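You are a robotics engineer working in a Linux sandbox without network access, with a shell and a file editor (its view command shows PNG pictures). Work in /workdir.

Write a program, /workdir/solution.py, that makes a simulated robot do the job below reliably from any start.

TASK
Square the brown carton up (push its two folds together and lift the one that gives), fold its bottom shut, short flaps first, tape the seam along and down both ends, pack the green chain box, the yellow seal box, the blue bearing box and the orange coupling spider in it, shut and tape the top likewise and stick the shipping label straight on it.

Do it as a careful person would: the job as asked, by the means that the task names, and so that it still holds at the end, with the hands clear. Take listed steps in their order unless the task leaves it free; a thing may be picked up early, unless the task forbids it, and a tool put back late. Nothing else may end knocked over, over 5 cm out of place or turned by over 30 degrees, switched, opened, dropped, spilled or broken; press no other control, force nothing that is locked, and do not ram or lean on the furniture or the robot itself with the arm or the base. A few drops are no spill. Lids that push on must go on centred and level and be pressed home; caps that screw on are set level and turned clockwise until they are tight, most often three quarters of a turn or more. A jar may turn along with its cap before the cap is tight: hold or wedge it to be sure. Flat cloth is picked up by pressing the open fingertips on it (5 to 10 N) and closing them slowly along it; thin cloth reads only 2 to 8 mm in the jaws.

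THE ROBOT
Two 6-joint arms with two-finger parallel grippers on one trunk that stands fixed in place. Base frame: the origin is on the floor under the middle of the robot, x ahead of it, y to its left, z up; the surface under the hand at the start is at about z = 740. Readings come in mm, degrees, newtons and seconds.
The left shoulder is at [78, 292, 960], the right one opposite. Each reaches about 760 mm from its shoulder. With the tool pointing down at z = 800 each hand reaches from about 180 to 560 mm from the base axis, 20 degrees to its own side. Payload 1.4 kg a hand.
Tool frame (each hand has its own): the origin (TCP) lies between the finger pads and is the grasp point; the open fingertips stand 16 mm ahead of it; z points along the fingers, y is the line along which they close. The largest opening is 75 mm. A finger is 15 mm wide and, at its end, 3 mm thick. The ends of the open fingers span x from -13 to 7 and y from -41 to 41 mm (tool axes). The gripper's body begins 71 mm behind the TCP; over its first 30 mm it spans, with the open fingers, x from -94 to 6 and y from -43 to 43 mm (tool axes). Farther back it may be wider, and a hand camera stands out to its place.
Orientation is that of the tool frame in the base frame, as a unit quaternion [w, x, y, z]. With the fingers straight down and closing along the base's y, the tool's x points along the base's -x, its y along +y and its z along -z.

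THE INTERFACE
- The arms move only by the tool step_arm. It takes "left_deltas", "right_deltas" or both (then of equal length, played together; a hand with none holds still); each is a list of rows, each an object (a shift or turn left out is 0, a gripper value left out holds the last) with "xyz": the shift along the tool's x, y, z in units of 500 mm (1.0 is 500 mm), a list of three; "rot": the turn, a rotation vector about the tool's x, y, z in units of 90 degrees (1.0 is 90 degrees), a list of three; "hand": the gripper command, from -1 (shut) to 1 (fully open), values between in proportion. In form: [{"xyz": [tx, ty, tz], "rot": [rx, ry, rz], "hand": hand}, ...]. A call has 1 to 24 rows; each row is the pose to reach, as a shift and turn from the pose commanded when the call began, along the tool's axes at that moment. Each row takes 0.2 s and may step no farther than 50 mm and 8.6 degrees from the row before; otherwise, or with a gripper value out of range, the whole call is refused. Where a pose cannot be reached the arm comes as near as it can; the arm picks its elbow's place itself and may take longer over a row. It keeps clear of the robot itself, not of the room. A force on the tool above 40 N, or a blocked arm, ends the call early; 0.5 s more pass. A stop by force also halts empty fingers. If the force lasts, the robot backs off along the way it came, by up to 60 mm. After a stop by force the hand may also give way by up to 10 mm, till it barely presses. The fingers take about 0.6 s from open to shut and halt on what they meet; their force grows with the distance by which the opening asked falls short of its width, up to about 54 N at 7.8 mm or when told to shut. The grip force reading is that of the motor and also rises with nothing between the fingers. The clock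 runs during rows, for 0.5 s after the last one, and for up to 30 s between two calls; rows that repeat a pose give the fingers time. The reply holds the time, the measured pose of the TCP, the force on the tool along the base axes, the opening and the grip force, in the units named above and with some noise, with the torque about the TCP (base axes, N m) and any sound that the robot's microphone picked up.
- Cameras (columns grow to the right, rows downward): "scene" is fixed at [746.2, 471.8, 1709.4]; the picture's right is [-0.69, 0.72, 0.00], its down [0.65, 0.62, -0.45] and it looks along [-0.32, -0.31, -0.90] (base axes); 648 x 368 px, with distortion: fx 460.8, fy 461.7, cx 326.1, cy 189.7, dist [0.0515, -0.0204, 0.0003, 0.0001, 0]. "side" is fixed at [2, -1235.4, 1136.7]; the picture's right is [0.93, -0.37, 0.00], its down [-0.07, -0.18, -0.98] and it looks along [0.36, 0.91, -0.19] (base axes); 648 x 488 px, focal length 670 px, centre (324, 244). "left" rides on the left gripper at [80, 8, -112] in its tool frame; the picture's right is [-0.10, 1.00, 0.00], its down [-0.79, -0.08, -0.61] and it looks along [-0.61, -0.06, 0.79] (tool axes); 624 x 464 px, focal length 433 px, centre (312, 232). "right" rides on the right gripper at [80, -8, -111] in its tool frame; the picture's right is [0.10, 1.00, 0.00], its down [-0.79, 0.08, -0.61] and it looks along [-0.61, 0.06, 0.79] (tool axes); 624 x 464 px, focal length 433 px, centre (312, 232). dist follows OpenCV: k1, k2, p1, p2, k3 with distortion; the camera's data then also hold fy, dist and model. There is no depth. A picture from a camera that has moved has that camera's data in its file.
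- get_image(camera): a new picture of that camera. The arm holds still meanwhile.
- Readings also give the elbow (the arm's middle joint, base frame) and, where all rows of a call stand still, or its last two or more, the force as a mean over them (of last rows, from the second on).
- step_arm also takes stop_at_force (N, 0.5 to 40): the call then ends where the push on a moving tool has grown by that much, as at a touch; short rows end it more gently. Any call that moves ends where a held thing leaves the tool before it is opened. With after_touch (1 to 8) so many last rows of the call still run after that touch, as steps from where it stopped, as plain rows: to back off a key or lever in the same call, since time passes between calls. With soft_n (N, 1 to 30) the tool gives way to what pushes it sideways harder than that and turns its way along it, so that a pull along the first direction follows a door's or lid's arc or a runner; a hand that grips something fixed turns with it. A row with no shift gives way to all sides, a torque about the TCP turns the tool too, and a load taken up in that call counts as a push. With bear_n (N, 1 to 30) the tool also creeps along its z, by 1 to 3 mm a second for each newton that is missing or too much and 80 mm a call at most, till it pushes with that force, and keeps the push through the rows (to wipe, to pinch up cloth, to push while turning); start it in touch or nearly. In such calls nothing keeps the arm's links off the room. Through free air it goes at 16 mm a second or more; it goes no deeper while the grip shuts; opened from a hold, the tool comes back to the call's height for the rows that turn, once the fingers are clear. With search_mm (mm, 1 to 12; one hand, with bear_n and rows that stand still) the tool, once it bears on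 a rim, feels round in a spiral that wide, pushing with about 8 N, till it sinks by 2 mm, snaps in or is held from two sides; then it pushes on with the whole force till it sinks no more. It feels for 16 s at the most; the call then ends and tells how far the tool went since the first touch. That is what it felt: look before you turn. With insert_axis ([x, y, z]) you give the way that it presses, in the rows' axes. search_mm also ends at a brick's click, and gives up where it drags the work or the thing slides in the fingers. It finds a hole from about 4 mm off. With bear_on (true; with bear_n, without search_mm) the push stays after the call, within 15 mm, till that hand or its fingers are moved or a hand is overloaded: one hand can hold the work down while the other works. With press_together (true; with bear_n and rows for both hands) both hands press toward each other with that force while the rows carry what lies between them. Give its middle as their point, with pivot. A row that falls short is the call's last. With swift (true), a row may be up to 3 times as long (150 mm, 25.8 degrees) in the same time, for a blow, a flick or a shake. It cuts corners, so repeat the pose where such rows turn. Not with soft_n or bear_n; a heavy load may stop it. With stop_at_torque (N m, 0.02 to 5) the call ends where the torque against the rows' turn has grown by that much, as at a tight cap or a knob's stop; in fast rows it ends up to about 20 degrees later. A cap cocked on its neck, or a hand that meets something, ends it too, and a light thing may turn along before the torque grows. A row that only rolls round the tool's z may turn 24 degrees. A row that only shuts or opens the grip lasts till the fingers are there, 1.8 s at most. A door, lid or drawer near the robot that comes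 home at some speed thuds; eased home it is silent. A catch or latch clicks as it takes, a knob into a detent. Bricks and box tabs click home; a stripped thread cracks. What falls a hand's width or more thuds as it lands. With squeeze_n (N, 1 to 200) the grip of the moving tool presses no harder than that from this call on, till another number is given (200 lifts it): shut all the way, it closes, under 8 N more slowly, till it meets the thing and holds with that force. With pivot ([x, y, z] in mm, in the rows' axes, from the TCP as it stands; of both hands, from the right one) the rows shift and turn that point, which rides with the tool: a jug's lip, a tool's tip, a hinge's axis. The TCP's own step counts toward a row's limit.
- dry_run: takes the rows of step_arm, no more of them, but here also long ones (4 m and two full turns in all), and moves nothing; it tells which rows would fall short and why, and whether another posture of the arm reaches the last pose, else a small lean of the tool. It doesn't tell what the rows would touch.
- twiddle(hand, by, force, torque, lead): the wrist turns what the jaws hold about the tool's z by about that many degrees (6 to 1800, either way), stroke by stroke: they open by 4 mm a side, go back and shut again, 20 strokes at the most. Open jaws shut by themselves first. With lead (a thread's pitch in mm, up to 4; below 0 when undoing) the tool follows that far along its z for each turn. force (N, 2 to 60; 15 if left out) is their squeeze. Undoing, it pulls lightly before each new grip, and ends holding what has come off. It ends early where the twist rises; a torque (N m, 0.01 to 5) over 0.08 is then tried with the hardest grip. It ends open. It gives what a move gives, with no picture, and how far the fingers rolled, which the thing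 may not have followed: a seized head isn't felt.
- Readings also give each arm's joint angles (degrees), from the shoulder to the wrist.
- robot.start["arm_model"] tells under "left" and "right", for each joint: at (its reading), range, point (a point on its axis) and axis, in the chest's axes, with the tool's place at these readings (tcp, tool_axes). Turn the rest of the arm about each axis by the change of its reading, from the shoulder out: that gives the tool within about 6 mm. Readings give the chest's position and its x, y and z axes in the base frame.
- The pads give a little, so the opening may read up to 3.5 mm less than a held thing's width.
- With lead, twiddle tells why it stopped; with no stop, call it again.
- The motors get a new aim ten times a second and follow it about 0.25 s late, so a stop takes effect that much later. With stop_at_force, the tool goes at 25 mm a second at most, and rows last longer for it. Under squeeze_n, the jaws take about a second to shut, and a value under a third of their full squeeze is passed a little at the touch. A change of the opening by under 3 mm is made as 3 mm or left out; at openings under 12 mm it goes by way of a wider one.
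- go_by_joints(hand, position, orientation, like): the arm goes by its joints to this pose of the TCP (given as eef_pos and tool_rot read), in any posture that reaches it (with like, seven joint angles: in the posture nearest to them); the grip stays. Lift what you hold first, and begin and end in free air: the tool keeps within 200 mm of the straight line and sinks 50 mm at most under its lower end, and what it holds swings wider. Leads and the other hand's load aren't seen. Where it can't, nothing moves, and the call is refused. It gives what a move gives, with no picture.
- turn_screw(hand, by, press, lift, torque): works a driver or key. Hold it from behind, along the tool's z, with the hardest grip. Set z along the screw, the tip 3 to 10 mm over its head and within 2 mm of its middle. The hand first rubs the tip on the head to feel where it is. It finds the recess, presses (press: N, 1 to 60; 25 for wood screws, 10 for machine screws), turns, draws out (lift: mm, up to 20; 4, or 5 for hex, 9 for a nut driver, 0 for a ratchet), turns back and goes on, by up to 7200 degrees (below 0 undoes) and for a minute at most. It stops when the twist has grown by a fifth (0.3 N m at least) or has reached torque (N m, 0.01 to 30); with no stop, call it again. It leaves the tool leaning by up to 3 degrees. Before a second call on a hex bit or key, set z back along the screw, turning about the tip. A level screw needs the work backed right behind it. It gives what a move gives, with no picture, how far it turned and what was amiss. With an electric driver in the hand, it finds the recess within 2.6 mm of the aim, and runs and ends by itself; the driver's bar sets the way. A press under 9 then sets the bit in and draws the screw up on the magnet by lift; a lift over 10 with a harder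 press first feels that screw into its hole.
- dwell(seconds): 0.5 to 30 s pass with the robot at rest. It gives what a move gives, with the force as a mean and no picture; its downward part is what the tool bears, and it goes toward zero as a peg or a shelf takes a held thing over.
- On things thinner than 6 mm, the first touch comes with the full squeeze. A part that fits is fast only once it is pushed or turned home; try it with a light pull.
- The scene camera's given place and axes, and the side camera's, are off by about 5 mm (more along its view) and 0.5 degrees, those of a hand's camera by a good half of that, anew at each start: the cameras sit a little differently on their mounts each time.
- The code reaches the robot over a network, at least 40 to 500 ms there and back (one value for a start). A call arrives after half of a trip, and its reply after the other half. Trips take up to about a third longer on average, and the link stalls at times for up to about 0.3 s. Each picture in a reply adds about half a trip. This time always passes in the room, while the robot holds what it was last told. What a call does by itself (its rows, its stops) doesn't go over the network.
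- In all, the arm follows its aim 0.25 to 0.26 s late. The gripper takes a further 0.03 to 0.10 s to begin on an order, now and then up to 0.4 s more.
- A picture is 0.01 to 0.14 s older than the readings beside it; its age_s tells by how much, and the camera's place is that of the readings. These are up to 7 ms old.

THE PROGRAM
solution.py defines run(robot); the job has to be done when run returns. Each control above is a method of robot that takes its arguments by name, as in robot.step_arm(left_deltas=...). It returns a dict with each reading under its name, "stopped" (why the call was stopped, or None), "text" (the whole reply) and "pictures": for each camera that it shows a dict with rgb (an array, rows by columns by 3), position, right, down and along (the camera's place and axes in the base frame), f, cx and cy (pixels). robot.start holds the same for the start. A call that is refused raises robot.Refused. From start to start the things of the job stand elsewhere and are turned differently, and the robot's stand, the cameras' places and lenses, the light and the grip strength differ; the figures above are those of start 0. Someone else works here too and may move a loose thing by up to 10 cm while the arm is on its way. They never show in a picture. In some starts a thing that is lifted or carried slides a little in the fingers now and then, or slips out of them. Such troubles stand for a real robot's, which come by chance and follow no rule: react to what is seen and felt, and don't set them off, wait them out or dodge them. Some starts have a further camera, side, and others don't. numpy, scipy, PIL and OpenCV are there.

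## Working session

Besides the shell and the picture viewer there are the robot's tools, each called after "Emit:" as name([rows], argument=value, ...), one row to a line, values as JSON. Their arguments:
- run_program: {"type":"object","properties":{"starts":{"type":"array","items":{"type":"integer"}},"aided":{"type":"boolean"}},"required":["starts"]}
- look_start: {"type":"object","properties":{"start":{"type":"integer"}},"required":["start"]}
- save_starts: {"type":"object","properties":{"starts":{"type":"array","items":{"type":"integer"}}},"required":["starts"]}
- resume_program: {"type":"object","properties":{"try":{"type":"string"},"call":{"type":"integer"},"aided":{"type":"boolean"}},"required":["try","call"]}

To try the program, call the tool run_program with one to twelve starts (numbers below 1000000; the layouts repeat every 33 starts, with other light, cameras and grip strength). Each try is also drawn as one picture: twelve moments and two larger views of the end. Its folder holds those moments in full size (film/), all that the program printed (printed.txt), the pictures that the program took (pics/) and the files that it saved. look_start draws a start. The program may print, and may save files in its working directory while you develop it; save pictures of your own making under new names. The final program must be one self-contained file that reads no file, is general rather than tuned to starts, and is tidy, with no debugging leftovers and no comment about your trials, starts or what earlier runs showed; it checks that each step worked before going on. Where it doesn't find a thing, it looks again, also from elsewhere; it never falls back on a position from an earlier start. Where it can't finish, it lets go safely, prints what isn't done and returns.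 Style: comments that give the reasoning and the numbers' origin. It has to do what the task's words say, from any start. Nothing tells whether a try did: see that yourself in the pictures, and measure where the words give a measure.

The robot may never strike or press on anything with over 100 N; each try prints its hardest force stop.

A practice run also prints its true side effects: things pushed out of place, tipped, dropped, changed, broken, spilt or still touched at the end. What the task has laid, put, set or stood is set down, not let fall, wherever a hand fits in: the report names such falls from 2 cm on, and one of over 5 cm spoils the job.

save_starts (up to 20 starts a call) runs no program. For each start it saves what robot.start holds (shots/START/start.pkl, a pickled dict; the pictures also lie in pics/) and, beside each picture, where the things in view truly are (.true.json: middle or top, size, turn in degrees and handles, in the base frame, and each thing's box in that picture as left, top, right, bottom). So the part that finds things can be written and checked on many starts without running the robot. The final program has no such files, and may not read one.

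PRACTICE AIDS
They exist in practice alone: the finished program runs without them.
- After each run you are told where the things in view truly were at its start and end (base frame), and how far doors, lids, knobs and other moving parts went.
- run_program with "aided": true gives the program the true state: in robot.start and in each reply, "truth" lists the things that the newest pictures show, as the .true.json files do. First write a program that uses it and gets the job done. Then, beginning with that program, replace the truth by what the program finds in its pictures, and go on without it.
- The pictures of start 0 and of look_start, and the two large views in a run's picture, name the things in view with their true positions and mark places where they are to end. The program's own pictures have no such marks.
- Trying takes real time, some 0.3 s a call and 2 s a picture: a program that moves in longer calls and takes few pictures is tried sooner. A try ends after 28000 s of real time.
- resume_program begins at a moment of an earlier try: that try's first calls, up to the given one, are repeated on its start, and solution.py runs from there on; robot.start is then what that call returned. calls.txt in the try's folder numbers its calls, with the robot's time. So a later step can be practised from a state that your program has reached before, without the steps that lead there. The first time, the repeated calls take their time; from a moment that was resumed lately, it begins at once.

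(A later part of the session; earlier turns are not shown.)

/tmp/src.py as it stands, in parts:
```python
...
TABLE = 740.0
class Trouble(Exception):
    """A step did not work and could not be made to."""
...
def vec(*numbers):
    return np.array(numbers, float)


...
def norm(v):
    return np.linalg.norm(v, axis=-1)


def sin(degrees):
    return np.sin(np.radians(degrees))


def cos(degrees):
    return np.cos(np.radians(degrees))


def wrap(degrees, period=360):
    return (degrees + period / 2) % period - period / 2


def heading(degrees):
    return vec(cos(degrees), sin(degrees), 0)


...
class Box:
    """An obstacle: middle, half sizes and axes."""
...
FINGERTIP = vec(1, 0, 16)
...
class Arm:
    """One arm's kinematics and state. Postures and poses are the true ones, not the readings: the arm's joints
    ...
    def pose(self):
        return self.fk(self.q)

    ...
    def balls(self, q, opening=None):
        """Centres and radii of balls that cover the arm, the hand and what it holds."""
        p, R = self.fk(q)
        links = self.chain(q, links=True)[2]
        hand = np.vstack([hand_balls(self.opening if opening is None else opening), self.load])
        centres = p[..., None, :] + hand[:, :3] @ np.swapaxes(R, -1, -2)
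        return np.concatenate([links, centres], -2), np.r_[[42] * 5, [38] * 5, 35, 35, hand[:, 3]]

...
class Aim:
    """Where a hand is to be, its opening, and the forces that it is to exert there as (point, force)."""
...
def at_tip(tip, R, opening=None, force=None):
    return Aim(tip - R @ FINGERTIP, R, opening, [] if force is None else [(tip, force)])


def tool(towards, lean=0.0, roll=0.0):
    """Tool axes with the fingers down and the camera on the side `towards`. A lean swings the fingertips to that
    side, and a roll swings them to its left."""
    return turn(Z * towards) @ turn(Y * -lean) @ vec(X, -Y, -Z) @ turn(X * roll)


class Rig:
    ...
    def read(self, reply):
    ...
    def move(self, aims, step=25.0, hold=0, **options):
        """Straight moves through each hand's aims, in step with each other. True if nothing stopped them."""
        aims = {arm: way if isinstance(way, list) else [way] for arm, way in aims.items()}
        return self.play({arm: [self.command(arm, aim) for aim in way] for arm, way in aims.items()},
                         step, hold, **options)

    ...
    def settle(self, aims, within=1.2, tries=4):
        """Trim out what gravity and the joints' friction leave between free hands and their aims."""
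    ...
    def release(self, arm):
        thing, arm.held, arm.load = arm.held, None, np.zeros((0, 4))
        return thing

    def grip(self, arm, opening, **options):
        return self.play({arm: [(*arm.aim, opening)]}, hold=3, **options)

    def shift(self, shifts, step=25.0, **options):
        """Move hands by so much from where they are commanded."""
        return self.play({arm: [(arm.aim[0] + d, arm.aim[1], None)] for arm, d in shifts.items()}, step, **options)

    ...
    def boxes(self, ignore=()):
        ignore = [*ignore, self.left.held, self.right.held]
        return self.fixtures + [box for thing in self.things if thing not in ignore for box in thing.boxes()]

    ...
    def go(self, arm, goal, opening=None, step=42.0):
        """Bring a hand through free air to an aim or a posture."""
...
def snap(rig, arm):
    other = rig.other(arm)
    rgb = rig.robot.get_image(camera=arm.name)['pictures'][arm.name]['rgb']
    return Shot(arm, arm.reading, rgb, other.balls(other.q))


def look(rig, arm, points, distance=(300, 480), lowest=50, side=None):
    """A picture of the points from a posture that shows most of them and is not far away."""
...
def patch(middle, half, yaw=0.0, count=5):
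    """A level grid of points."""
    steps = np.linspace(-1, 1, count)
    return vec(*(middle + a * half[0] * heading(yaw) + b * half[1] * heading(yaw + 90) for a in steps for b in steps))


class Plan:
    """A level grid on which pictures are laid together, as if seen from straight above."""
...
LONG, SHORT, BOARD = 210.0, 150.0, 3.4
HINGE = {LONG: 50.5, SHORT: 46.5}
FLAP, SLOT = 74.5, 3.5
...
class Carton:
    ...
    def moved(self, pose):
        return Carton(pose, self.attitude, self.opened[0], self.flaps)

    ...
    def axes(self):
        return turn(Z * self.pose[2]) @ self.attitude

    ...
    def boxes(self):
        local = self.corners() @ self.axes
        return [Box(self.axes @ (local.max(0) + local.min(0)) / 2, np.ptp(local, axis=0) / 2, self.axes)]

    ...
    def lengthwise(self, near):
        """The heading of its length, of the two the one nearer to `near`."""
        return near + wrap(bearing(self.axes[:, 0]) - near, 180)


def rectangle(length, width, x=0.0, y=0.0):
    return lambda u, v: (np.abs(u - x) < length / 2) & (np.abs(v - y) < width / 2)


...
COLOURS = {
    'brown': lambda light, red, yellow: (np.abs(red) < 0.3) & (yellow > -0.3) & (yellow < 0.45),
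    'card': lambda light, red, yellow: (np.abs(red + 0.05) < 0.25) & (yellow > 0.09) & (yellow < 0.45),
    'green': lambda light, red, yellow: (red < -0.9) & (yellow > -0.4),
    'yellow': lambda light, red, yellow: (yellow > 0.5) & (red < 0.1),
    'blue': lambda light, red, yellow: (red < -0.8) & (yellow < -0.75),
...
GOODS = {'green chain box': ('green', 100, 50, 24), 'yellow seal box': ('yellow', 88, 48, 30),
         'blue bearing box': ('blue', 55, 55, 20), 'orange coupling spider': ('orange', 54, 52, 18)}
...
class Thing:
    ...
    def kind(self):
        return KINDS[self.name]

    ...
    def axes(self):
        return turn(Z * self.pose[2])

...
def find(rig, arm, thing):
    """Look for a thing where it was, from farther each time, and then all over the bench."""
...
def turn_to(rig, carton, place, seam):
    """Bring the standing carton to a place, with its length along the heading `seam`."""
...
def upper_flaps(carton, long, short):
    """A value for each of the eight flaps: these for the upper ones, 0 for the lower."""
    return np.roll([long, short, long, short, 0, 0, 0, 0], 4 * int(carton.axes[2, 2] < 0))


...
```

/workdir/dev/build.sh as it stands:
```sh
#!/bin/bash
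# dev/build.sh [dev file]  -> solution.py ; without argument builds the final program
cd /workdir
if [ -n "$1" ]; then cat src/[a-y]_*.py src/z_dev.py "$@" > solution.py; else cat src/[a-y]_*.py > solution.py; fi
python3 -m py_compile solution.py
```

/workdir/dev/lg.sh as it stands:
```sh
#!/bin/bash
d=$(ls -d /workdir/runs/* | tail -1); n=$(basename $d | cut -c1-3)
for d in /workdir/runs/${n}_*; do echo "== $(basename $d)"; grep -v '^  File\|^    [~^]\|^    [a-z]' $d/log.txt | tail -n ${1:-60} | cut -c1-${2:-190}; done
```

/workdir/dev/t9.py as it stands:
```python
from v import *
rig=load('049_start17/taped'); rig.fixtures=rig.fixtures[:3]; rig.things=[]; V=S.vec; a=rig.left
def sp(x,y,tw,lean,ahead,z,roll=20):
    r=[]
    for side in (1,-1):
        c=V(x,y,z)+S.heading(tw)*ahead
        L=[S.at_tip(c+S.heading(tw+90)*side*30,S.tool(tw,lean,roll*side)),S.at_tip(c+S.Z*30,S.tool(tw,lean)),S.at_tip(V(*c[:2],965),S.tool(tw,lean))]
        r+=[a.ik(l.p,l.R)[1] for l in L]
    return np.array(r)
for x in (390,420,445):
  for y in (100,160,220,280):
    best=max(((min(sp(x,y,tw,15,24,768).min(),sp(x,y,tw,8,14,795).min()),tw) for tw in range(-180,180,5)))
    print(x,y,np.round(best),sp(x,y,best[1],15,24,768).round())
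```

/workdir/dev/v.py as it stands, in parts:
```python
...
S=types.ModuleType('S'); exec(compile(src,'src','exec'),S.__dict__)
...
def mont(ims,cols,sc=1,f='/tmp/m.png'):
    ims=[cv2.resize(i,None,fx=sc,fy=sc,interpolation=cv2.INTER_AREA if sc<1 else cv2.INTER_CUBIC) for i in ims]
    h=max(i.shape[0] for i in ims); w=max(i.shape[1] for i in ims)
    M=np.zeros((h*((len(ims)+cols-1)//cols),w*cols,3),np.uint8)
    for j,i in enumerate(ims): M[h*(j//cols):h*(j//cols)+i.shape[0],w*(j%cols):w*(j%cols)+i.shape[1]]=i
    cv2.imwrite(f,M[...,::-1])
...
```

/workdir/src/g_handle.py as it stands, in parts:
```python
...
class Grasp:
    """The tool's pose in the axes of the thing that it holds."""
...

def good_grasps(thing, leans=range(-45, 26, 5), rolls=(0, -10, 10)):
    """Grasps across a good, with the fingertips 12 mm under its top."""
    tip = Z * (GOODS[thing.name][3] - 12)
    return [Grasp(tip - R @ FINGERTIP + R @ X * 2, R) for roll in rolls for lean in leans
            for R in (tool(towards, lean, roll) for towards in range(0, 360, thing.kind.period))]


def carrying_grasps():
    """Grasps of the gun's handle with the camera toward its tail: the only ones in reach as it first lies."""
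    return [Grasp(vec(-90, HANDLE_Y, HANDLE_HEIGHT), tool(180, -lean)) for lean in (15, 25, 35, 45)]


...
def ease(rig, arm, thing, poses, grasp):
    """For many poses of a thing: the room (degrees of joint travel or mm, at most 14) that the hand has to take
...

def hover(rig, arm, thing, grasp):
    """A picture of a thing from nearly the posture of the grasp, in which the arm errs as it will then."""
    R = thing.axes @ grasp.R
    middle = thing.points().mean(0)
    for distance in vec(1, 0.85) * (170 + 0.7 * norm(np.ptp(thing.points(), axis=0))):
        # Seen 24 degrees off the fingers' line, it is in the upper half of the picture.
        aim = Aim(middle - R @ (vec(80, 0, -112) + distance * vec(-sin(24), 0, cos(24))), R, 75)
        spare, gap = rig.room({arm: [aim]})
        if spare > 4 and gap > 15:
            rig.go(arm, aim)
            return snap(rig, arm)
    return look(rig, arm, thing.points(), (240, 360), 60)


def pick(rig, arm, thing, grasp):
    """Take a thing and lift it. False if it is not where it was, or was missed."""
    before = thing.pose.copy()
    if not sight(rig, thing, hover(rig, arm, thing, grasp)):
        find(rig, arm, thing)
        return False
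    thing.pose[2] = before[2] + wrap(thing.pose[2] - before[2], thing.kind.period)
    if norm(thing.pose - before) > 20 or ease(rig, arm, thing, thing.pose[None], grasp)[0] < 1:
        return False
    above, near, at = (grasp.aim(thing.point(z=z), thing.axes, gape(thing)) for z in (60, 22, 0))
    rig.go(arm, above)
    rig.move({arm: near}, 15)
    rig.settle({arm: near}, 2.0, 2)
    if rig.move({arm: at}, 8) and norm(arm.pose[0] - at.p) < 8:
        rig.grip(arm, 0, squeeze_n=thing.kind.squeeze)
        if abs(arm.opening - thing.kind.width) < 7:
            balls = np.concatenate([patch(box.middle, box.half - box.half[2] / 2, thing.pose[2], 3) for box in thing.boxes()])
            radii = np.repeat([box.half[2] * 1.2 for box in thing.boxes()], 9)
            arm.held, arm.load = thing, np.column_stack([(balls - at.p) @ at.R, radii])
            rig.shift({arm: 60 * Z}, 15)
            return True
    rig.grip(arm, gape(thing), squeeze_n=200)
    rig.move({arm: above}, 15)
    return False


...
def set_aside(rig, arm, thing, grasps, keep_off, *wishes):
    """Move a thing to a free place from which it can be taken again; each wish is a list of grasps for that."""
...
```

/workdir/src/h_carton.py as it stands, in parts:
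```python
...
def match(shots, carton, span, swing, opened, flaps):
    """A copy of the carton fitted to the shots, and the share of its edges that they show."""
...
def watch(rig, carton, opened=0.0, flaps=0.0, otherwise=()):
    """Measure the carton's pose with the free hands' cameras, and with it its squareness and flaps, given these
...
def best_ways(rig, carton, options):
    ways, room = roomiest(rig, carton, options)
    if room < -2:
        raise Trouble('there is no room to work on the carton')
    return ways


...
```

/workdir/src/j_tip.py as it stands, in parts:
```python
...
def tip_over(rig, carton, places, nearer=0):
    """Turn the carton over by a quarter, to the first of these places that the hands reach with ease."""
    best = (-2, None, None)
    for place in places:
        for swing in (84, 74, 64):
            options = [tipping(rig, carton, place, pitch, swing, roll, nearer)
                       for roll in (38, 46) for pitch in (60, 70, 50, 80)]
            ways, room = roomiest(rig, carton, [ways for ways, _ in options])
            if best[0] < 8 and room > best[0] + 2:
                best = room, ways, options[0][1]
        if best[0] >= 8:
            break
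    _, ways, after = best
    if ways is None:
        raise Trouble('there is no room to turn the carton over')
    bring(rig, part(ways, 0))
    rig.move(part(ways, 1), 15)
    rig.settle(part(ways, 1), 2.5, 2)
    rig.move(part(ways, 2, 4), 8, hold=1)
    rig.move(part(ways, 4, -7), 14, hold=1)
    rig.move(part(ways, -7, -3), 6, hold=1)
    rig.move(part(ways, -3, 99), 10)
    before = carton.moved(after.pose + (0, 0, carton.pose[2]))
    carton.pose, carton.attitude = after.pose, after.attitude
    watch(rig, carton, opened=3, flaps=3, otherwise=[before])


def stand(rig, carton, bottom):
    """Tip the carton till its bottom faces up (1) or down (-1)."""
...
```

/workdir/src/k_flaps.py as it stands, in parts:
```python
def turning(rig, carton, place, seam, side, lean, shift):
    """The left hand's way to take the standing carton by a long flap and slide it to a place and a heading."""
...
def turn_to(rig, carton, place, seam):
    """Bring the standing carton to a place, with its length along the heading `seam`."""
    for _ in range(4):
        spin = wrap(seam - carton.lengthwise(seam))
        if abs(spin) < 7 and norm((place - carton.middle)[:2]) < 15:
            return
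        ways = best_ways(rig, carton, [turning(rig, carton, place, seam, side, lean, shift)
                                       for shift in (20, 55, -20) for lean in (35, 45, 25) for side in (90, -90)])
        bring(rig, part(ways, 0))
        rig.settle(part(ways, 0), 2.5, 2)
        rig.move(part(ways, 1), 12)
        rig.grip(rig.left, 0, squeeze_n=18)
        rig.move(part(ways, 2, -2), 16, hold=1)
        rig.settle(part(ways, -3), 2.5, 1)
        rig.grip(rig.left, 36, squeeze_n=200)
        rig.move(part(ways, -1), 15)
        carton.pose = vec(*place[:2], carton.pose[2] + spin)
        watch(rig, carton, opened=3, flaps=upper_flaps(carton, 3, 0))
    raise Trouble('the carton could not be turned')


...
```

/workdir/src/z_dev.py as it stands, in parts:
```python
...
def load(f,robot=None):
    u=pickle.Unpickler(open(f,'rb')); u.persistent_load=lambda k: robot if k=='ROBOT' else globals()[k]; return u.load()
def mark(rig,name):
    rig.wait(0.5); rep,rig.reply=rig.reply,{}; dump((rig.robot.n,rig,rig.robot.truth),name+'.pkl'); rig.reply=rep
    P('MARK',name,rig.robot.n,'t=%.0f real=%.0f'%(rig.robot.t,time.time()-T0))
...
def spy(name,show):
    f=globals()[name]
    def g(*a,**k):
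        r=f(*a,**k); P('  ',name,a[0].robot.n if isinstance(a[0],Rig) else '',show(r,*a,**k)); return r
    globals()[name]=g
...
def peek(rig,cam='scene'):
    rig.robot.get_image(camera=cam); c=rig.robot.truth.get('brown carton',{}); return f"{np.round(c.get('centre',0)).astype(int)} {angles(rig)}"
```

View /workdir/runs/050_start17/film.png

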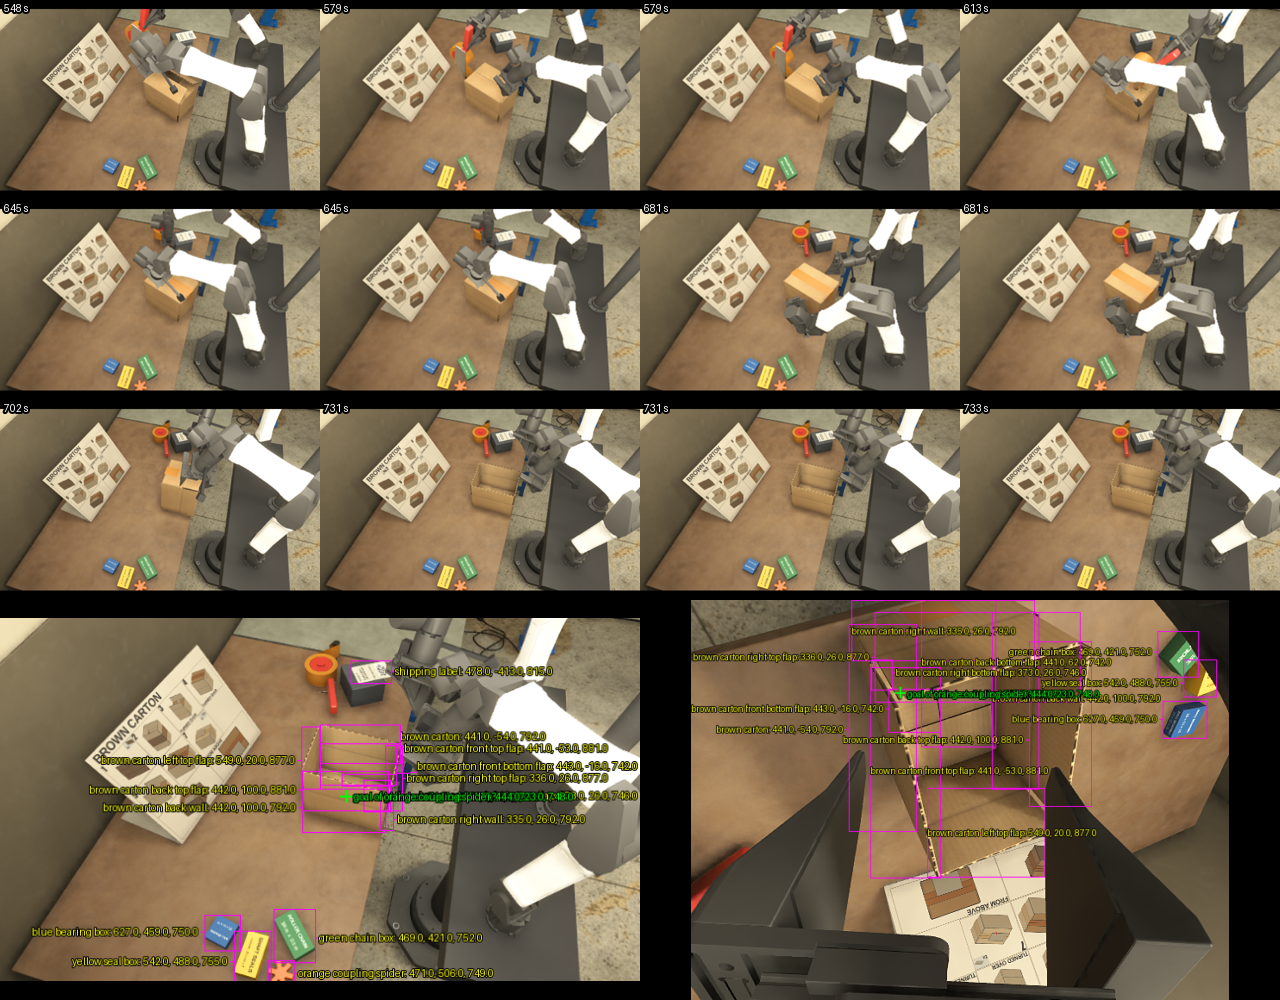

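```bash
cd /workdir
sed -i 's/    watch(rig, carton, opened=3, flaps=3, otherwise=\[before\])/    watch(rig, carton, opened=3, flaps=3 * (carton.flaps < 45), otherwise=[before])/' src/j_tip.py; cd dev && python3 t9.py; python3 - <<'E'
import json
B=json.load(open('/workdir/dev/benches.json')); print([round(v[0]) for v in B.values()])
E
```

```text
390 100 [  10. -100.] [10. 16. 14. 23. 16. 14.]
390 160 [ 12. -95.] [14. 20. 15. 26. 20. 15.]
390 220 [ 13. -85.] [14. 20. 16. 26. 20. 16.]
390 280 [ 13. -75.] [15. 21. 16. 27. 21. 16.]
420 100 [ 8. 40.] [22. 16. 12. 10. 16. 12.]
420 160 [ 10. -90.] [10. 16. 14. 23. 16. 14.]
420 220 [11. 60.] [26. 21. 14. 15. 21. 14.]
420 280 [ 12. -75.] [14. 20. 15. 26. 20. 15.]
445 100 [ 6. 40.] [20. 14. 10.  8. 14. 10.]
445 160 [ 8. 50.] [23. 17. 12. 11. 17. 12.]
445 220 [ 10. -80.] [10. 16. 14. 22. 16. 14.]
445 280 [ 10. -75.] [14. 20. 13. 26. 20. 13.]Traceback (most recent call last):
  File "<stdin>", line 2, in <module>
FileNotFoundError: [Errno 2] No such file or directory: '/workdir/dev/benches.json'
```

```bash
cd /workdir && python3 - <<'E'
p='src/g_handle.py'; s=open(p).read()
old=s[s.index('def good_grasps('):s.index('def carrying_grasps')]
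new='''def good_grasps(thing, leans=range(-45, 26, 5), rolls=(0, -10, 10), ahead=0):
    """Grasps across a good, with the fingertips 12 mm under its top and `ahead` of its middle."""
    def grasp(towards, R):
        return Grasp(Z * (GOODS[thing.name][3] - 12) + heading(towards) * ahead - R @ FINGERTIP + R @ X * 2, R)

    return [grasp(towards, tool(towards, lean, roll)) for roll in rolls for lean in leans
            for towards in range(0, 360, thing.kind.period)]


'''
s=s.replace(old,new)
old=s[s.index('def hover('):s.index('def pick(')]
new='''def hover(rig, arm, points, R):
    """A picture of points from nearly the posture in which the hand will work there: the arm errs as it will then."""
    for distance in vec(1, 0.85) * (170 + 0.7 * norm(np.ptp(points, axis=0))):
        # Seen 24 degrees off the fingers' line, they are in the upper half of the picture.
        aim = Aim(points.mean(0) - R @ (vec(80, 0, -112) + distance * vec(-sin(24), 0, cos(24))), R, 75)
        spare, gap = rig.room({arm: [aim]})
        if spare > 4 and gap > 15:
            rig.go(arm, aim)
            return snap(rig, arm)
    return look(rig, arm, points, (240, 360), 60)


'''
s=s.replace(old,new)
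s=s.replace("hover(rig, arm, thing, grasp))","hover(rig, arm, thing.points(), thing.axes @ grasp.R))")
open(p,'w').write(s)
E
cat > src/m_pack.py <<'E'


# ------------------------------------------------------------------- packing

# The hand is 190 mm long and its slider 125 mm wide, so it fits in only at the carton's middle, and reaches a side
# by rolling. The small goods go on the big ones, out of the sweep of the short flaps. Each berth is the side of the
# seam, the height of what the good lies on, the hand's lean, and the fingertips' place along the seam.
BERTHS = dict(zip(GOODS, ((1, 0, 15, 24), (-1, 0, 15, 24), (1, 24, 8, 14), (-1, 30, 8, 14))))
FLOOR = TABLE + 2 * BOARD + 1


def stowing(carton, good, towards):
    """The left hand's way down into the carton with a good, and out again."""
    side, base, lean, ahead = BERTHS[good.name]
    _, _, width, height = GOODS[good.name]
    towards = carton.lengthwise(towards)
    middle = vec(*carton.pose[:2], FLOOR + base) + heading(towards) * ahead

    def aim(share, up, opening=None, back=0):
        roll = 20 * share
        R = tool(towards, lean, roll * side)
        tip = middle + heading(towards + 90) * side * 29 * share + Z * ((height - 12) * cos(roll) + width / 2 * sin(roll) + up)
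        return at_tip(tip - R[:, 2] * back, R, opening)

    top, gape = 2 * HINGE[LONG] + FLAP + 25 - base, good.kind.width + 10
    return [aim(0, top), aim(0, 60), aim(1, 32), aim(1, 12), aim(1, -2), aim(1, -2, gape, 30), aim(0, 60, gape), aim(0, top, gape)]


def packing_grasps(good):
    """Grasps that leave a good nearly level in its berth, the best first."""
    _, base, lean, _ = BERTHS[good.name]
    return good_grasps(good, [lean + more for more in (0, -5, 5, -10, 10, -15, -20)], [0], 0 if base else 12)


def packing_place(rig, carton):
    """The place and heading of the carton at which the left hand has the most room for packing."""
    goods = [thing for thing in rig.things if thing.name in GOODS]

    def room(choice):
        there = carton.moved((*choice[0][:2], carton.pose[2] + choice[1] - carton.lengthwise(choice[1])))
        outline = np.concatenate([patch(choice[0] + Z * 10, (LONG / 2, SHORT / 2), choice[1], 9)])
        free = min(box.distance(outline).min() for box in rig.boxes([carton]))
        return min(free - 50, *(min(rig.room({rig.left: stowing(there, good, choice[1])}, [carton])) for good in goods))

    x = max(390, rig.bench.front + 100)
    return max(((vec(x + dx, y, TABLE), towards) for y in (120, 160, 200) for dx in (0, 25)
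                for towards in (-95, -88, -81, 50, 60)), key=room)


def look_in(rig, carton, towards):
    """Measure the open carton from above, and return the names of the goods whose colour shows in it."""
    points = patch(carton.middle + Z * 40, (LONG / 2, SHORT / 2), carton.lengthwise(0), 3)
    shot = hover(rig, rig.left, points, tool(carton.lengthwise(towards), 10))
    share, seen = match([shot], carton, 24, 9, 0, upper_flaps(carton, 1.5, 1.5))
    if share > 0.5:
        vars(carton).update(vars(seen))
    else:
        watch(rig, carton, flaps=upper_flaps(carton, 3, 3))
    plan = Plan(carton.pose[:2] - 130, carton.pose[:2] + 130, 3.0)
    inside = rectangle(LONG - 10, SHORT - 10)(*np.moveaxis((plan.xy - carton.pose[:2]) @ carton.axes[:2, :2], -1, 0))
    # 40 cells are a quarter of the smallest good.
    return [name for name, (colour, *_) in GOODS.items()
            if plan.share([shot], FLOOR + 30, COLOURS[colour])[inside].sum() > 40]


def stow(rig, carton, good, towards):
    arm, way = rig.left, stowing(carton, good, towards)
    rig.go(arm, way[0])
    rig.settle({arm: way[0]}, 2.0, 2)
    rig.move({arm: way[1]}, 12)
    rig.settle({arm: way[1]}, 2.0, 1)
    rig.move({arm: way[2:4]}, 8)
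    rig.settle({arm: way[3]}, 2.5, 1)
    rig.move({arm: way[4]}, 4, hold=1)
    rig.release(arm)
    rig.grip(arm, way[5].opening, squeeze_n=200)
    rig.move({arm: way[5:]}, 12)


def pack(rig, carton):
    arm = rig.left
    place, towards = packing_place(rig, carton)
    turn_to(rig, carton, place, towards % 180)
    look_in(rig, carton, towards)
    keep_off = [Box(carton.middle, (LONG / 2 + 70, SHORT / 2 + 70, 100), carton.axes)]
    for good in [thing for thing in rig.things if thing.name in GOODS]:
        for _ in range(7):
            grasps = [grasp for grasp in packing_grasps(good) if ease(rig, arm, good, good.pose[None], grasp)[0] > 4]
            try:
                if not grasps:
                    set_aside(rig, arm, good, good_grasps(good), keep_off, packing_grasps(good)[:6], packing_grasps(good))
                    continue
                if not pick(rig, arm, good, grasps[0]):
                    continue
                stow(rig, carton, good, towards)
            except Slipped:
                good.pose[:2] = arm.pose[0][:2]
                rig.shift({arm: Z * max(40, 1000 - arm.tip[2])}, 12)
            if good.name in look_in(rig, carton, towards):
                rig.things.remove(good)
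                break
            find(rig, arm, good)
        else:
            raise Trouble(f'the {good.name} could not be packed')
E
cat > dev/t10.py <<'E'
from v import *
import time
rig=load('050_start17/up'); c=rig.things[-1]; c.flaps[:4]=90
print(rig.bench.front,[(t.name[:5],t.pose) for t in rig.things])
t=time.time(); pl,tw=S.packing_place(rig,c); print(pl,tw,time.time()-t)
c.pose=S.vec(*pl[:2],c.pose[2]+tw-c.lengthwise(tw))
for g in rig.things[2:6]:
    print(g.name,[int(S.ease(rig,rig.left,g,g.pose[None],k)[0]) for k in S.packing_grasps(g)], rig.room({rig.left:S.stowing(c,g,tw)},[c]))
E
cd dev && python3 t10.py
```

```text
315.0 [('tape ', array([ 634.5, -431.2,  -70.4])), ('label', array([ 460., -420.,   36.])), ('green', array([460., 420., -45.])), ('yello', array([535., 480.,  90.])), ('blue ', array([615., 455., -15.])), ('orang', array([ 460.,  510., -120.])), ('carto', array([427.8,  16.9,  -2.7]))]
[415. 160. 740.] 50 0.3409535884857178
green chain box [9, 11, 7, 13, 10, 9, 5, 14, 12, 6, 3, 14, 1, 14] (np.float64(14.811906379081762), np.float64(33.76512112138039))
yellow seal box [14, -21, 13, -13, 14, -30, 12, -4, 13, -39, 10, 3, 8, 11] (np.float64(13.451023142690886), np.float64(39.39162279231971))
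blue bearing box [-27, -12, -115, -90, -28, -22, -97, -79, -27, -3, -132, -102, -29, -33, -78, -67, -26, 1, -150, -114, -40, -44, -59, -55, -59, -55, -40, -44] (np.float64(12.383795388214665), np.float64(57.77686331437667))
orange coupling spider [0, 14, -29, -24, 0, 1, 1, 14, -30, -26, 1, 8, -10, 14, -28, -24, -1, -12, 3, 12, -31, -27, 3, 7, -26, 14, -28, -23, -2, -29, 4, 10, -32, -28, 5, 6, 5, 8, -34, -30, 7, 5] (np.float64(12.839594193022165), np.float64(62.569868551623244))
```

```bash
cd /workdir && python3 - <<'E'
p='src/k_flaps.py'; s=open(p).read()
s=s.replace('''        ways = best_ways(rig, carton, [turning(rig, carton, place, seam, side, lean, shift)
                                       for shift in (20, 55, -20) for lean in (35, 45, 25) for side in (90, -90)])''','''        ways = best_ways(rig, carton, [turning(rig, carton, place, seam + half, side, lean, shift) for half in (0, 180)
                                       for shift in (20, 55, -20) for lean in (35, 45, 25) for side in (90, -90)])''')
open(p,'w').write(s)
p='src/m_pack.py'; s=open(p).read()
s=s.replace("turn_to(rig, carton, place, towards % 180)","turn_to(rig, carton, place, towards)")
s=s.replace("np.concatenate([patch(choice[0] + Z * 10, (LONG / 2, SHORT / 2), choice[1], 9)])","patch(choice[0] + Z * 10, (LONG / 2, SHORT / 2), choice[1], 9)")
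open(p,'w').write(s)
E
cat > dev/s8.py <<'E'
FROM='050_start17/up'
def main(rig):
    carton=rig.things[-1]; carton.flaps[:4]=90
    def rel(rig,name):
        peek(rig); T=rig.robot.truth; c=np.add(T['brown carton']['centre'],T['brown carton back wall']['centre'])/2; a=heading(T['brown carton']['yaw'])
        r=np.array(T[name]['centre'])-c
        return f"{name[:6]} {np.round([r@a,r@np.cross(Z,a),T[name]['centre'][2]])} yaw {wrap(T[name]['yaw']-T['brown carton']['yaw'],180):.0f} carton {c} {T['brown carton']['yaw']}"
    spy('roomiest',lambda r,*a:round(r[1]))
    spy('look_in',lambda r,rig,c,*a:f'{SHARE[0]:.2f} {c.pose} {[n[:3] for n in r]}')
    spy('stow',lambda r,rig,c,g,*a:rel(rig,g.name))
    pack(rig,carton); mark(rig,'packed')
E
dev/build.sh dev/s8.py
```

```text
(no output)
```

Emit:
resume_program(try="050_start17", call=432, aided=true)

```text
start 17: the program ran to its end; ended at 950 s after 119 calls; force stops 0; side effects: none; picture: runs/051_start17/film.png
truly, at the start (base frame, mm): brown carton middle [461.0, 97.0, 742.0], turned -66.0 degrees; green chain box middle [470.0, 394.0, 752.0], turned 174.0 degrees; brown carton inside top [421.0, 79.0, 818.0], turned -66.0 degrees; yellow seal box middle [598.0, 308.0, 755.0], turned -13.0 degrees; blue bearing box middle [627.0, 459.0, 750.0], turned -10.0 degrees; orange coupling spider middle [653.0, 94.0, 749.0], turned -169.0 degrees; shipping label middle [478.0, -413.0, 815.0], turned -58.0 degrees; brown carton back bottom flap middle [442.0, -76.0, 751.0], turned to 0.0 degrees (shut 90.0, open 0.0); brown carton front bottom flap middle [380.0, 61.0, 742.0], turned to 0.0 degrees (shut 90.0, open 0.0); brown carton left bottom flap middle [371.0, 90.0, 748.0],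 turned to 0.0 degrees (shut 90.0, open 0.0); brown carton right bottom flap middle [458.0, -102.0, 744.0], turned to -0.0 degrees (shut 90.0, open 0.0); brown carton back wall middle [523.0, -39.0, 751.0], turned to 178.0 degrees (shut 90.0, open 0.0); brown carton left wall middle [449.0, 125.0, 748.0], turned to 2.0 degrees (shut 90.0, open 0.0); red tape gun middle [506.0, -234.0, 769.0], turned -2.0 degrees; brown carton back top flap middle [604.0, -2.0, 751.0], turned to 0.0 degrees (shut 90.0, open 0.0); brown carton left top flap middle [526.0, 160.0, 748.0], turned to 0.0 degrees (shut 90.0, open 0.0)
truly, at the end (base frame, mm): brown carton middle [475.0, 123.0, 792.0], turned -134.0 degrees; green chain box middle [438.0, 180.0, 759.0], turned -127.0 degrees; yellow seal box middle [424.0, 175.0, 786.0], turned 40.0 degrees; blue bearing box middle [376.0, 212.0, 771.0], turned 136.0 degrees; orange coupling spider middle [423.0, 187.0, 810.0], turned -148.0 degrees; shipping label middle [478.0, -413.0, 815.0], turned -58.0 degrees; brown carton back top flap middle [362.0, 228.0, 881.0], turned to -0.6 degrees (shut 90.0, open 0.0); brown carton right top flap middle [344.0, 99.0, 877.0], turned to -0.8 degrees (shut 90.0, open 0.0); brown carton back wall middle [362.0, 228.0, 792.0], turned to 91.6 degrees (shut 90.0, open 0.0); brown carton front top flap middle [474.0, 124.0, 881.0], turned to 0.9 degrees (shut 90.0, open 0.0); brown carton right wall middle [344.0, 99.0, 792.0], turned to 88.4 degrees (shut 90.0, open 0.0); brown carton left top flap middle [493.0, 252.0, 877.0], turned to 0.0 degrees (shut 90.0, open 0.0); brown carton right bottom flap middle [370.0, 127.0, 745.0], turned to 89.8 degrees (shut 90.0, open 0.0); brown carton back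 bottom flap middle [389.0, 201.0, 742.0], turned to 90.1 degrees (shut 90.0, open 0.0); brown carton left wall middle [493.0, 252.0, 792.0], turned to 88.4 degrees (shut 90.0, open 0.0); brown carton front bottom flap middle [447.0, 150.0, 742.0], turned to 90.1 degrees (shut 90.0, open 0.0)
truly, parts that move: brown carton back bottom flap turns from 90 (shut) to 0 (open) degrees: 0 at the start, 0 to 90.3 on the way, 90.1 at the end; brown carton front bottom flap turns from 90 (shut) to 0 (open) degrees: 0 at the start, 0 to 90.3 on the way, 90.1 at the end; brown carton left bottom flap turns from 90 (shut) to 0 (open) degrees: 0 at the start, 0 to 90 on the way, 89.8 at the end; brown carton right bottom flap turns from 90 (shut) to 0 (open) degrees: -0 at the start, -0 to 90 on the way, 89.8 at the end; brown carton back wall turns from 90 (shut) to 0 (open) degrees: 178 at the start, 91.6 to 178 on the way, 91.6 at the end; brown carton left wall turns from 90 (shut) to 0 (open) degrees: 2 at the start, 2 to 88.4 on the way, 88.4 at the end; brown carton back top flap turns from 90 (shut) to 0 (open) degrees: 0 at the start, -1.2 to 0.1 on the way, -0.6 at the end; brown carton left top flap turns from 90 (shut) to 0 (open) degrees: 0 at the start, 0 to 0 on the way, 0 at the end
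```

```bash
cd /workdir && dev/lg.sh 50 200
```

```text
== 051_start17
   roomiest 432 15
   watch 445 0.86 [416.  155.6  49.3] op[88.3] [90 90 90 90  2  2 -1  1] | bbf=90 fbf=90 lbf=90 lw=88 rbf=90
   look_in 447 0.90 [415.4 155.8  49.3] []
   sight 449 green  True 0.84 [461.  418.2 -44.9] ([469, 421, 752], 136.0)
   pick 455 green  True g49
 ! 461 main/pack/stow/move  {'the left forearm leant on something, up ': ''}
 ! 462 main/pack/stow/settle/move  {'the left forearm leant on something, up ': ''}
 ! 463 main/pack/stow/move stopped in row 3 (left hand): the arm was blocked (forearm on somethin {'the left forearm leant on something, up ': '', 'stopped in row 3 (left hand)': 'the arm was blocked 
 ! 464 main/pack/stow/grip  {'the left forearm leant on something, up ': ''}
 ! 465 main/pack/stow/move  {'the left forearm leant on something, up ': ''}
   stow 465 green  [-16.  15. 759.] yaw 5 carton [414.5 175.  792. ] -134.0
   look_in 468 0.86 [403.4 170.1  45.1] ['gre']
   sight 470 yellow True 1.00 [534.8 483.8  89.9] ([542, 488, 755], 91.0)
   pick 477 yellow True g47
   stow 487 yellow [ -8.  10. 786.] yaw -6 carton [418.5 175.5 792. ] -134.0
   look_in 490 0.85 [406.6 173.   44.9] ['yel']
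 ! 491 main/pack/pick/hover/go  {'left hand out of reach, approached as fa': 'row 3 (row 3: the arm would meet the other arm; short by 11.0 mm and 1.0 degrees)'}
   sight 493 blue b True 1.00 [625.7 452.4 -11.2] ([627, 459, 750], -10.0)
   pick 493 blue b False g75
   sight 495 blue b True 0.60 [618.5 453.4 -11.2] ([627, 459, 750], -10.0)
   pick 502 blue b True g55
   put 508 [565. 450.   0.]
   sight 510 blue b True 0.88 [571.3 450.5  -0.2] ([573, 456, 750], 1.0)
   pick 516 blue b True g55
   stow 525 blue b [  3. -56. 771.] yaw -90 carton [418.5 175.5 792. ] -134.0
   look_in 528 0.78 [406.8 172.1  44.8] ['gre', 'yel', 'blu']
   sight 531 orange True 0.69 [ 464.1  501.4 -119.5] ([471, 506, 749], 121.0)
   pick 537 orange True g51
 ! 546 main/pack/stow/grip  {'left hand out of reach, approached as fa': "row 1 (row 1: the arm can't take that pose from this posture; short by 0.0 mm and 4.
   stow 547 orange [-11.  -5. 810.] yaw -14 carton [418.5 175.5 792. ] -134.0
   look_in 550 0.84 [407.4 170.5  44.8] ['yel', 'ora']
MARK packed 551 t=950 real=264
```

```bash
cd /workdir && sed -n '/^45[5-9] /,/^49[0-1] /p' runs/051_start17/trace.txt | grep -v "go \|look" | cut -c1-330 | sed 's/R\[[^]]*\] F\[[^]]*\] g[0-9]*//' | head -30; ls runs/051_start17/film runs/051_start17/pics | tr '\n' ' '
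```

```text
455 772 main/pack/pick/shift L[471 420 829] F[ 1 -1 -4] g49   
458 784 main/pack/stow/settle/move L[437 170 984] F[ 0 -1 -2] g49   
459 786 main/pack/stow/move L[435 169 845] F[-1  1 -1] g49   
460 787 main/pack/stow/settle/move L[436 171 842] F[-2  1 -1] g49   
461 790 main/pack/stow/move L[447 165 807] F[ 1 -1  5] g49   {'the left forearm leant on something, up ': ''}
462 791 main/pack/stow/settle/move L[438 172 803] F[0 1 9] g49   {'the left forearm leant on something, up ': ''}
463 792 main/pack/stow/move L[453 161 807] F[0 0 4] g49  stopped in row 3 (left hand): the arm was blocked (forearm on something outside); the commanded pose is now the measured one {'the left forearm leant on something, up ': '', 'stopped in row 3 (left hand)': 'the arm was blocked (forearm on some
464 793 main/pack/stow/grip L[451 162 808] F[-1  0  5] g60   {'the left forearm leant on something, up ': ''}
465 798 main/pack/stow/move L[417 189 965] F[ 0  1 -1] g60   {'the left forearm leant on something, up ': ''}
472 809 main/pack/pick/move L[526 511 810] F[ 0 -1  1] g75   
473 810 main/pack/pick/settle/move L[540 502 803] F[-4 -1  0] g75   
474 811 main/pack/pick/settle/move L[541 501 802] F[2 1 0] g75   
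475 812 main/pack/pick/move L[539 501 783] F[0 0 1] g75   
476 815 main/pack/pick/grip L[540 500 782] F[0 0 1] g47   
477 817 main/pack/pick/shift L[543 499 837] F[-1  0 -2] g47   
479 821 main/pack/stow/settle/move L[422 186 990] F[ 0 -1  0] g47   
480 822 main/pack/stow/settle/move L[421 186 989] F[ 2 -2  0] g47   
481 825 main/pack/stow/move L[411 193 854] F[0 1 0] g47   
482 826 main/pack/stow/settle/move L[420 187 848] F[-2  1  0] g47   
483 828 main/pack/stow/move L[435 173 820] F[-3  0 11] g47   
484 830 main/pack/stow/settle/move L[439 170 812] F[-5 -2 15] g49   
485 831 main/pack/stow/move L[446 170 805] F[-7 -1 17] g53   
486 833 main/pack/stow/grip L[447 169 805] F[-4 -1 15] g58   
487 838 main/pack/stow/move L[433 174 974] F[-1  0 -2] g58   
runs/051_start17/film: 00_662s.png 01_698s.png 02_736s.png 03_736s.png 04_777s.png 05_798s.png 06_838s.png 07_884s.png 08_899s.png 09_899s.png 10_946s.png 11_950s.png  runs/051_start17/pics: 504_left.json 504_left.png 506_right.json 506_right.png 508_left.json 508_left.png 510_left.json 510_left.png 528_scene.json 528_scene.png 530_left.json 530_left.png 532_left.json 532_left.png 550_scene.json 550_scene.png 552_left.json 552_left.png 555_left.json 555_left.png 557_left.json 557_left.png 572_left.json 572_left.png 589_scene.json 589_scene.png 591_left.json 591_left.png 594_left.json 594_left.png 611_scene.json 611_scene.png 613_left.json 613_left.png 
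```

View /workdir/runs/051_start17/film.png

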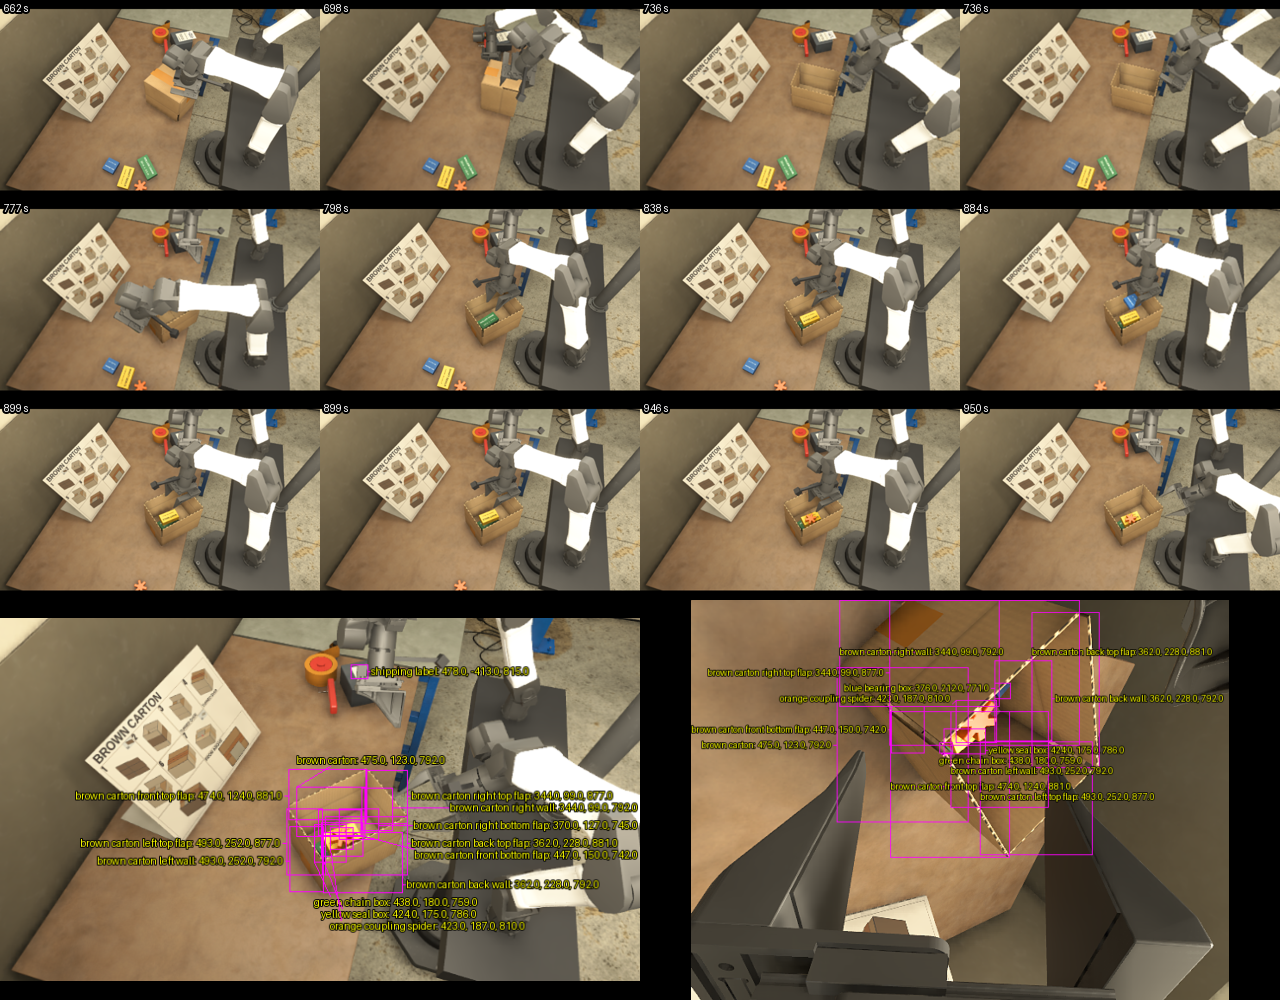

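```bash
cd /workdir/dev && cat > t11.py <<'E'
from v import *
ims=[]
for st,cam in ((0,'side'),(1,'side'),(3,'side'),(5,'side'),(6,'side'),(7,'side')):
    s=pickle.load(open(f'/workdir/shots/{st}/start.pkl','rb'))
    if cam not in s['pictures']: continue
    pc=s['pictures'][cam]; A=np.array([pc['right'],pc['down'],pc['along']]).T; o=np.array(pc['position'])
    for h in('right',):
        a=S.Arm(h); q=S.vec(*s[h+'_joint angles'])[S.JOINTS]; c,r=a.balls(q,75)
        K=5; im=cv2.resize(pc['rgb'],None,fx=K,fy=K,interpolation=cv2.INTER_CUBIC); im=np.uint8(255*(im/255.)**0.6)
        v=(c-o)@A; uv=(v[:,:2]/v[:,2:]*pc['f']+[pc['cx'],pc['cy']])*K
        for k in (9,10,11,22): cv2.circle(im,tuple(np.int32(uv[k]).tolist()),int(r[k]/v[k,2]*pc['f']*K),(255,255,0),1)
        u0,v0=np.int32(uv[10]); ims.append(im[max(0,v0-260):v0+260,max(0,u0-230):u0+230]); print(st,q,pc['f']*K/v[10,2])
mont(ims[:3],3)
E
python3 t11.py
```

```text
0 [47.  22.8 82.5 74.3 89.6 46.8] 2.746970801559341
1 [51.8 32.6 68.  79.2 90.3 51.7] 3.679723016412539
3 [34.9 22.5 83.  74.2 89.7 34.6] 2.733212477915537
5 [-17.4   6.3 103.9  69.9  90.5 -17.1] 3.6493368344506547
6 [35.9 24.3 80.5 74.9 89.6 35.6] 4.10603338138825
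7 [42.5 13.8 85.7 80.4 89.6 42.3] 2.0263443971938506
```

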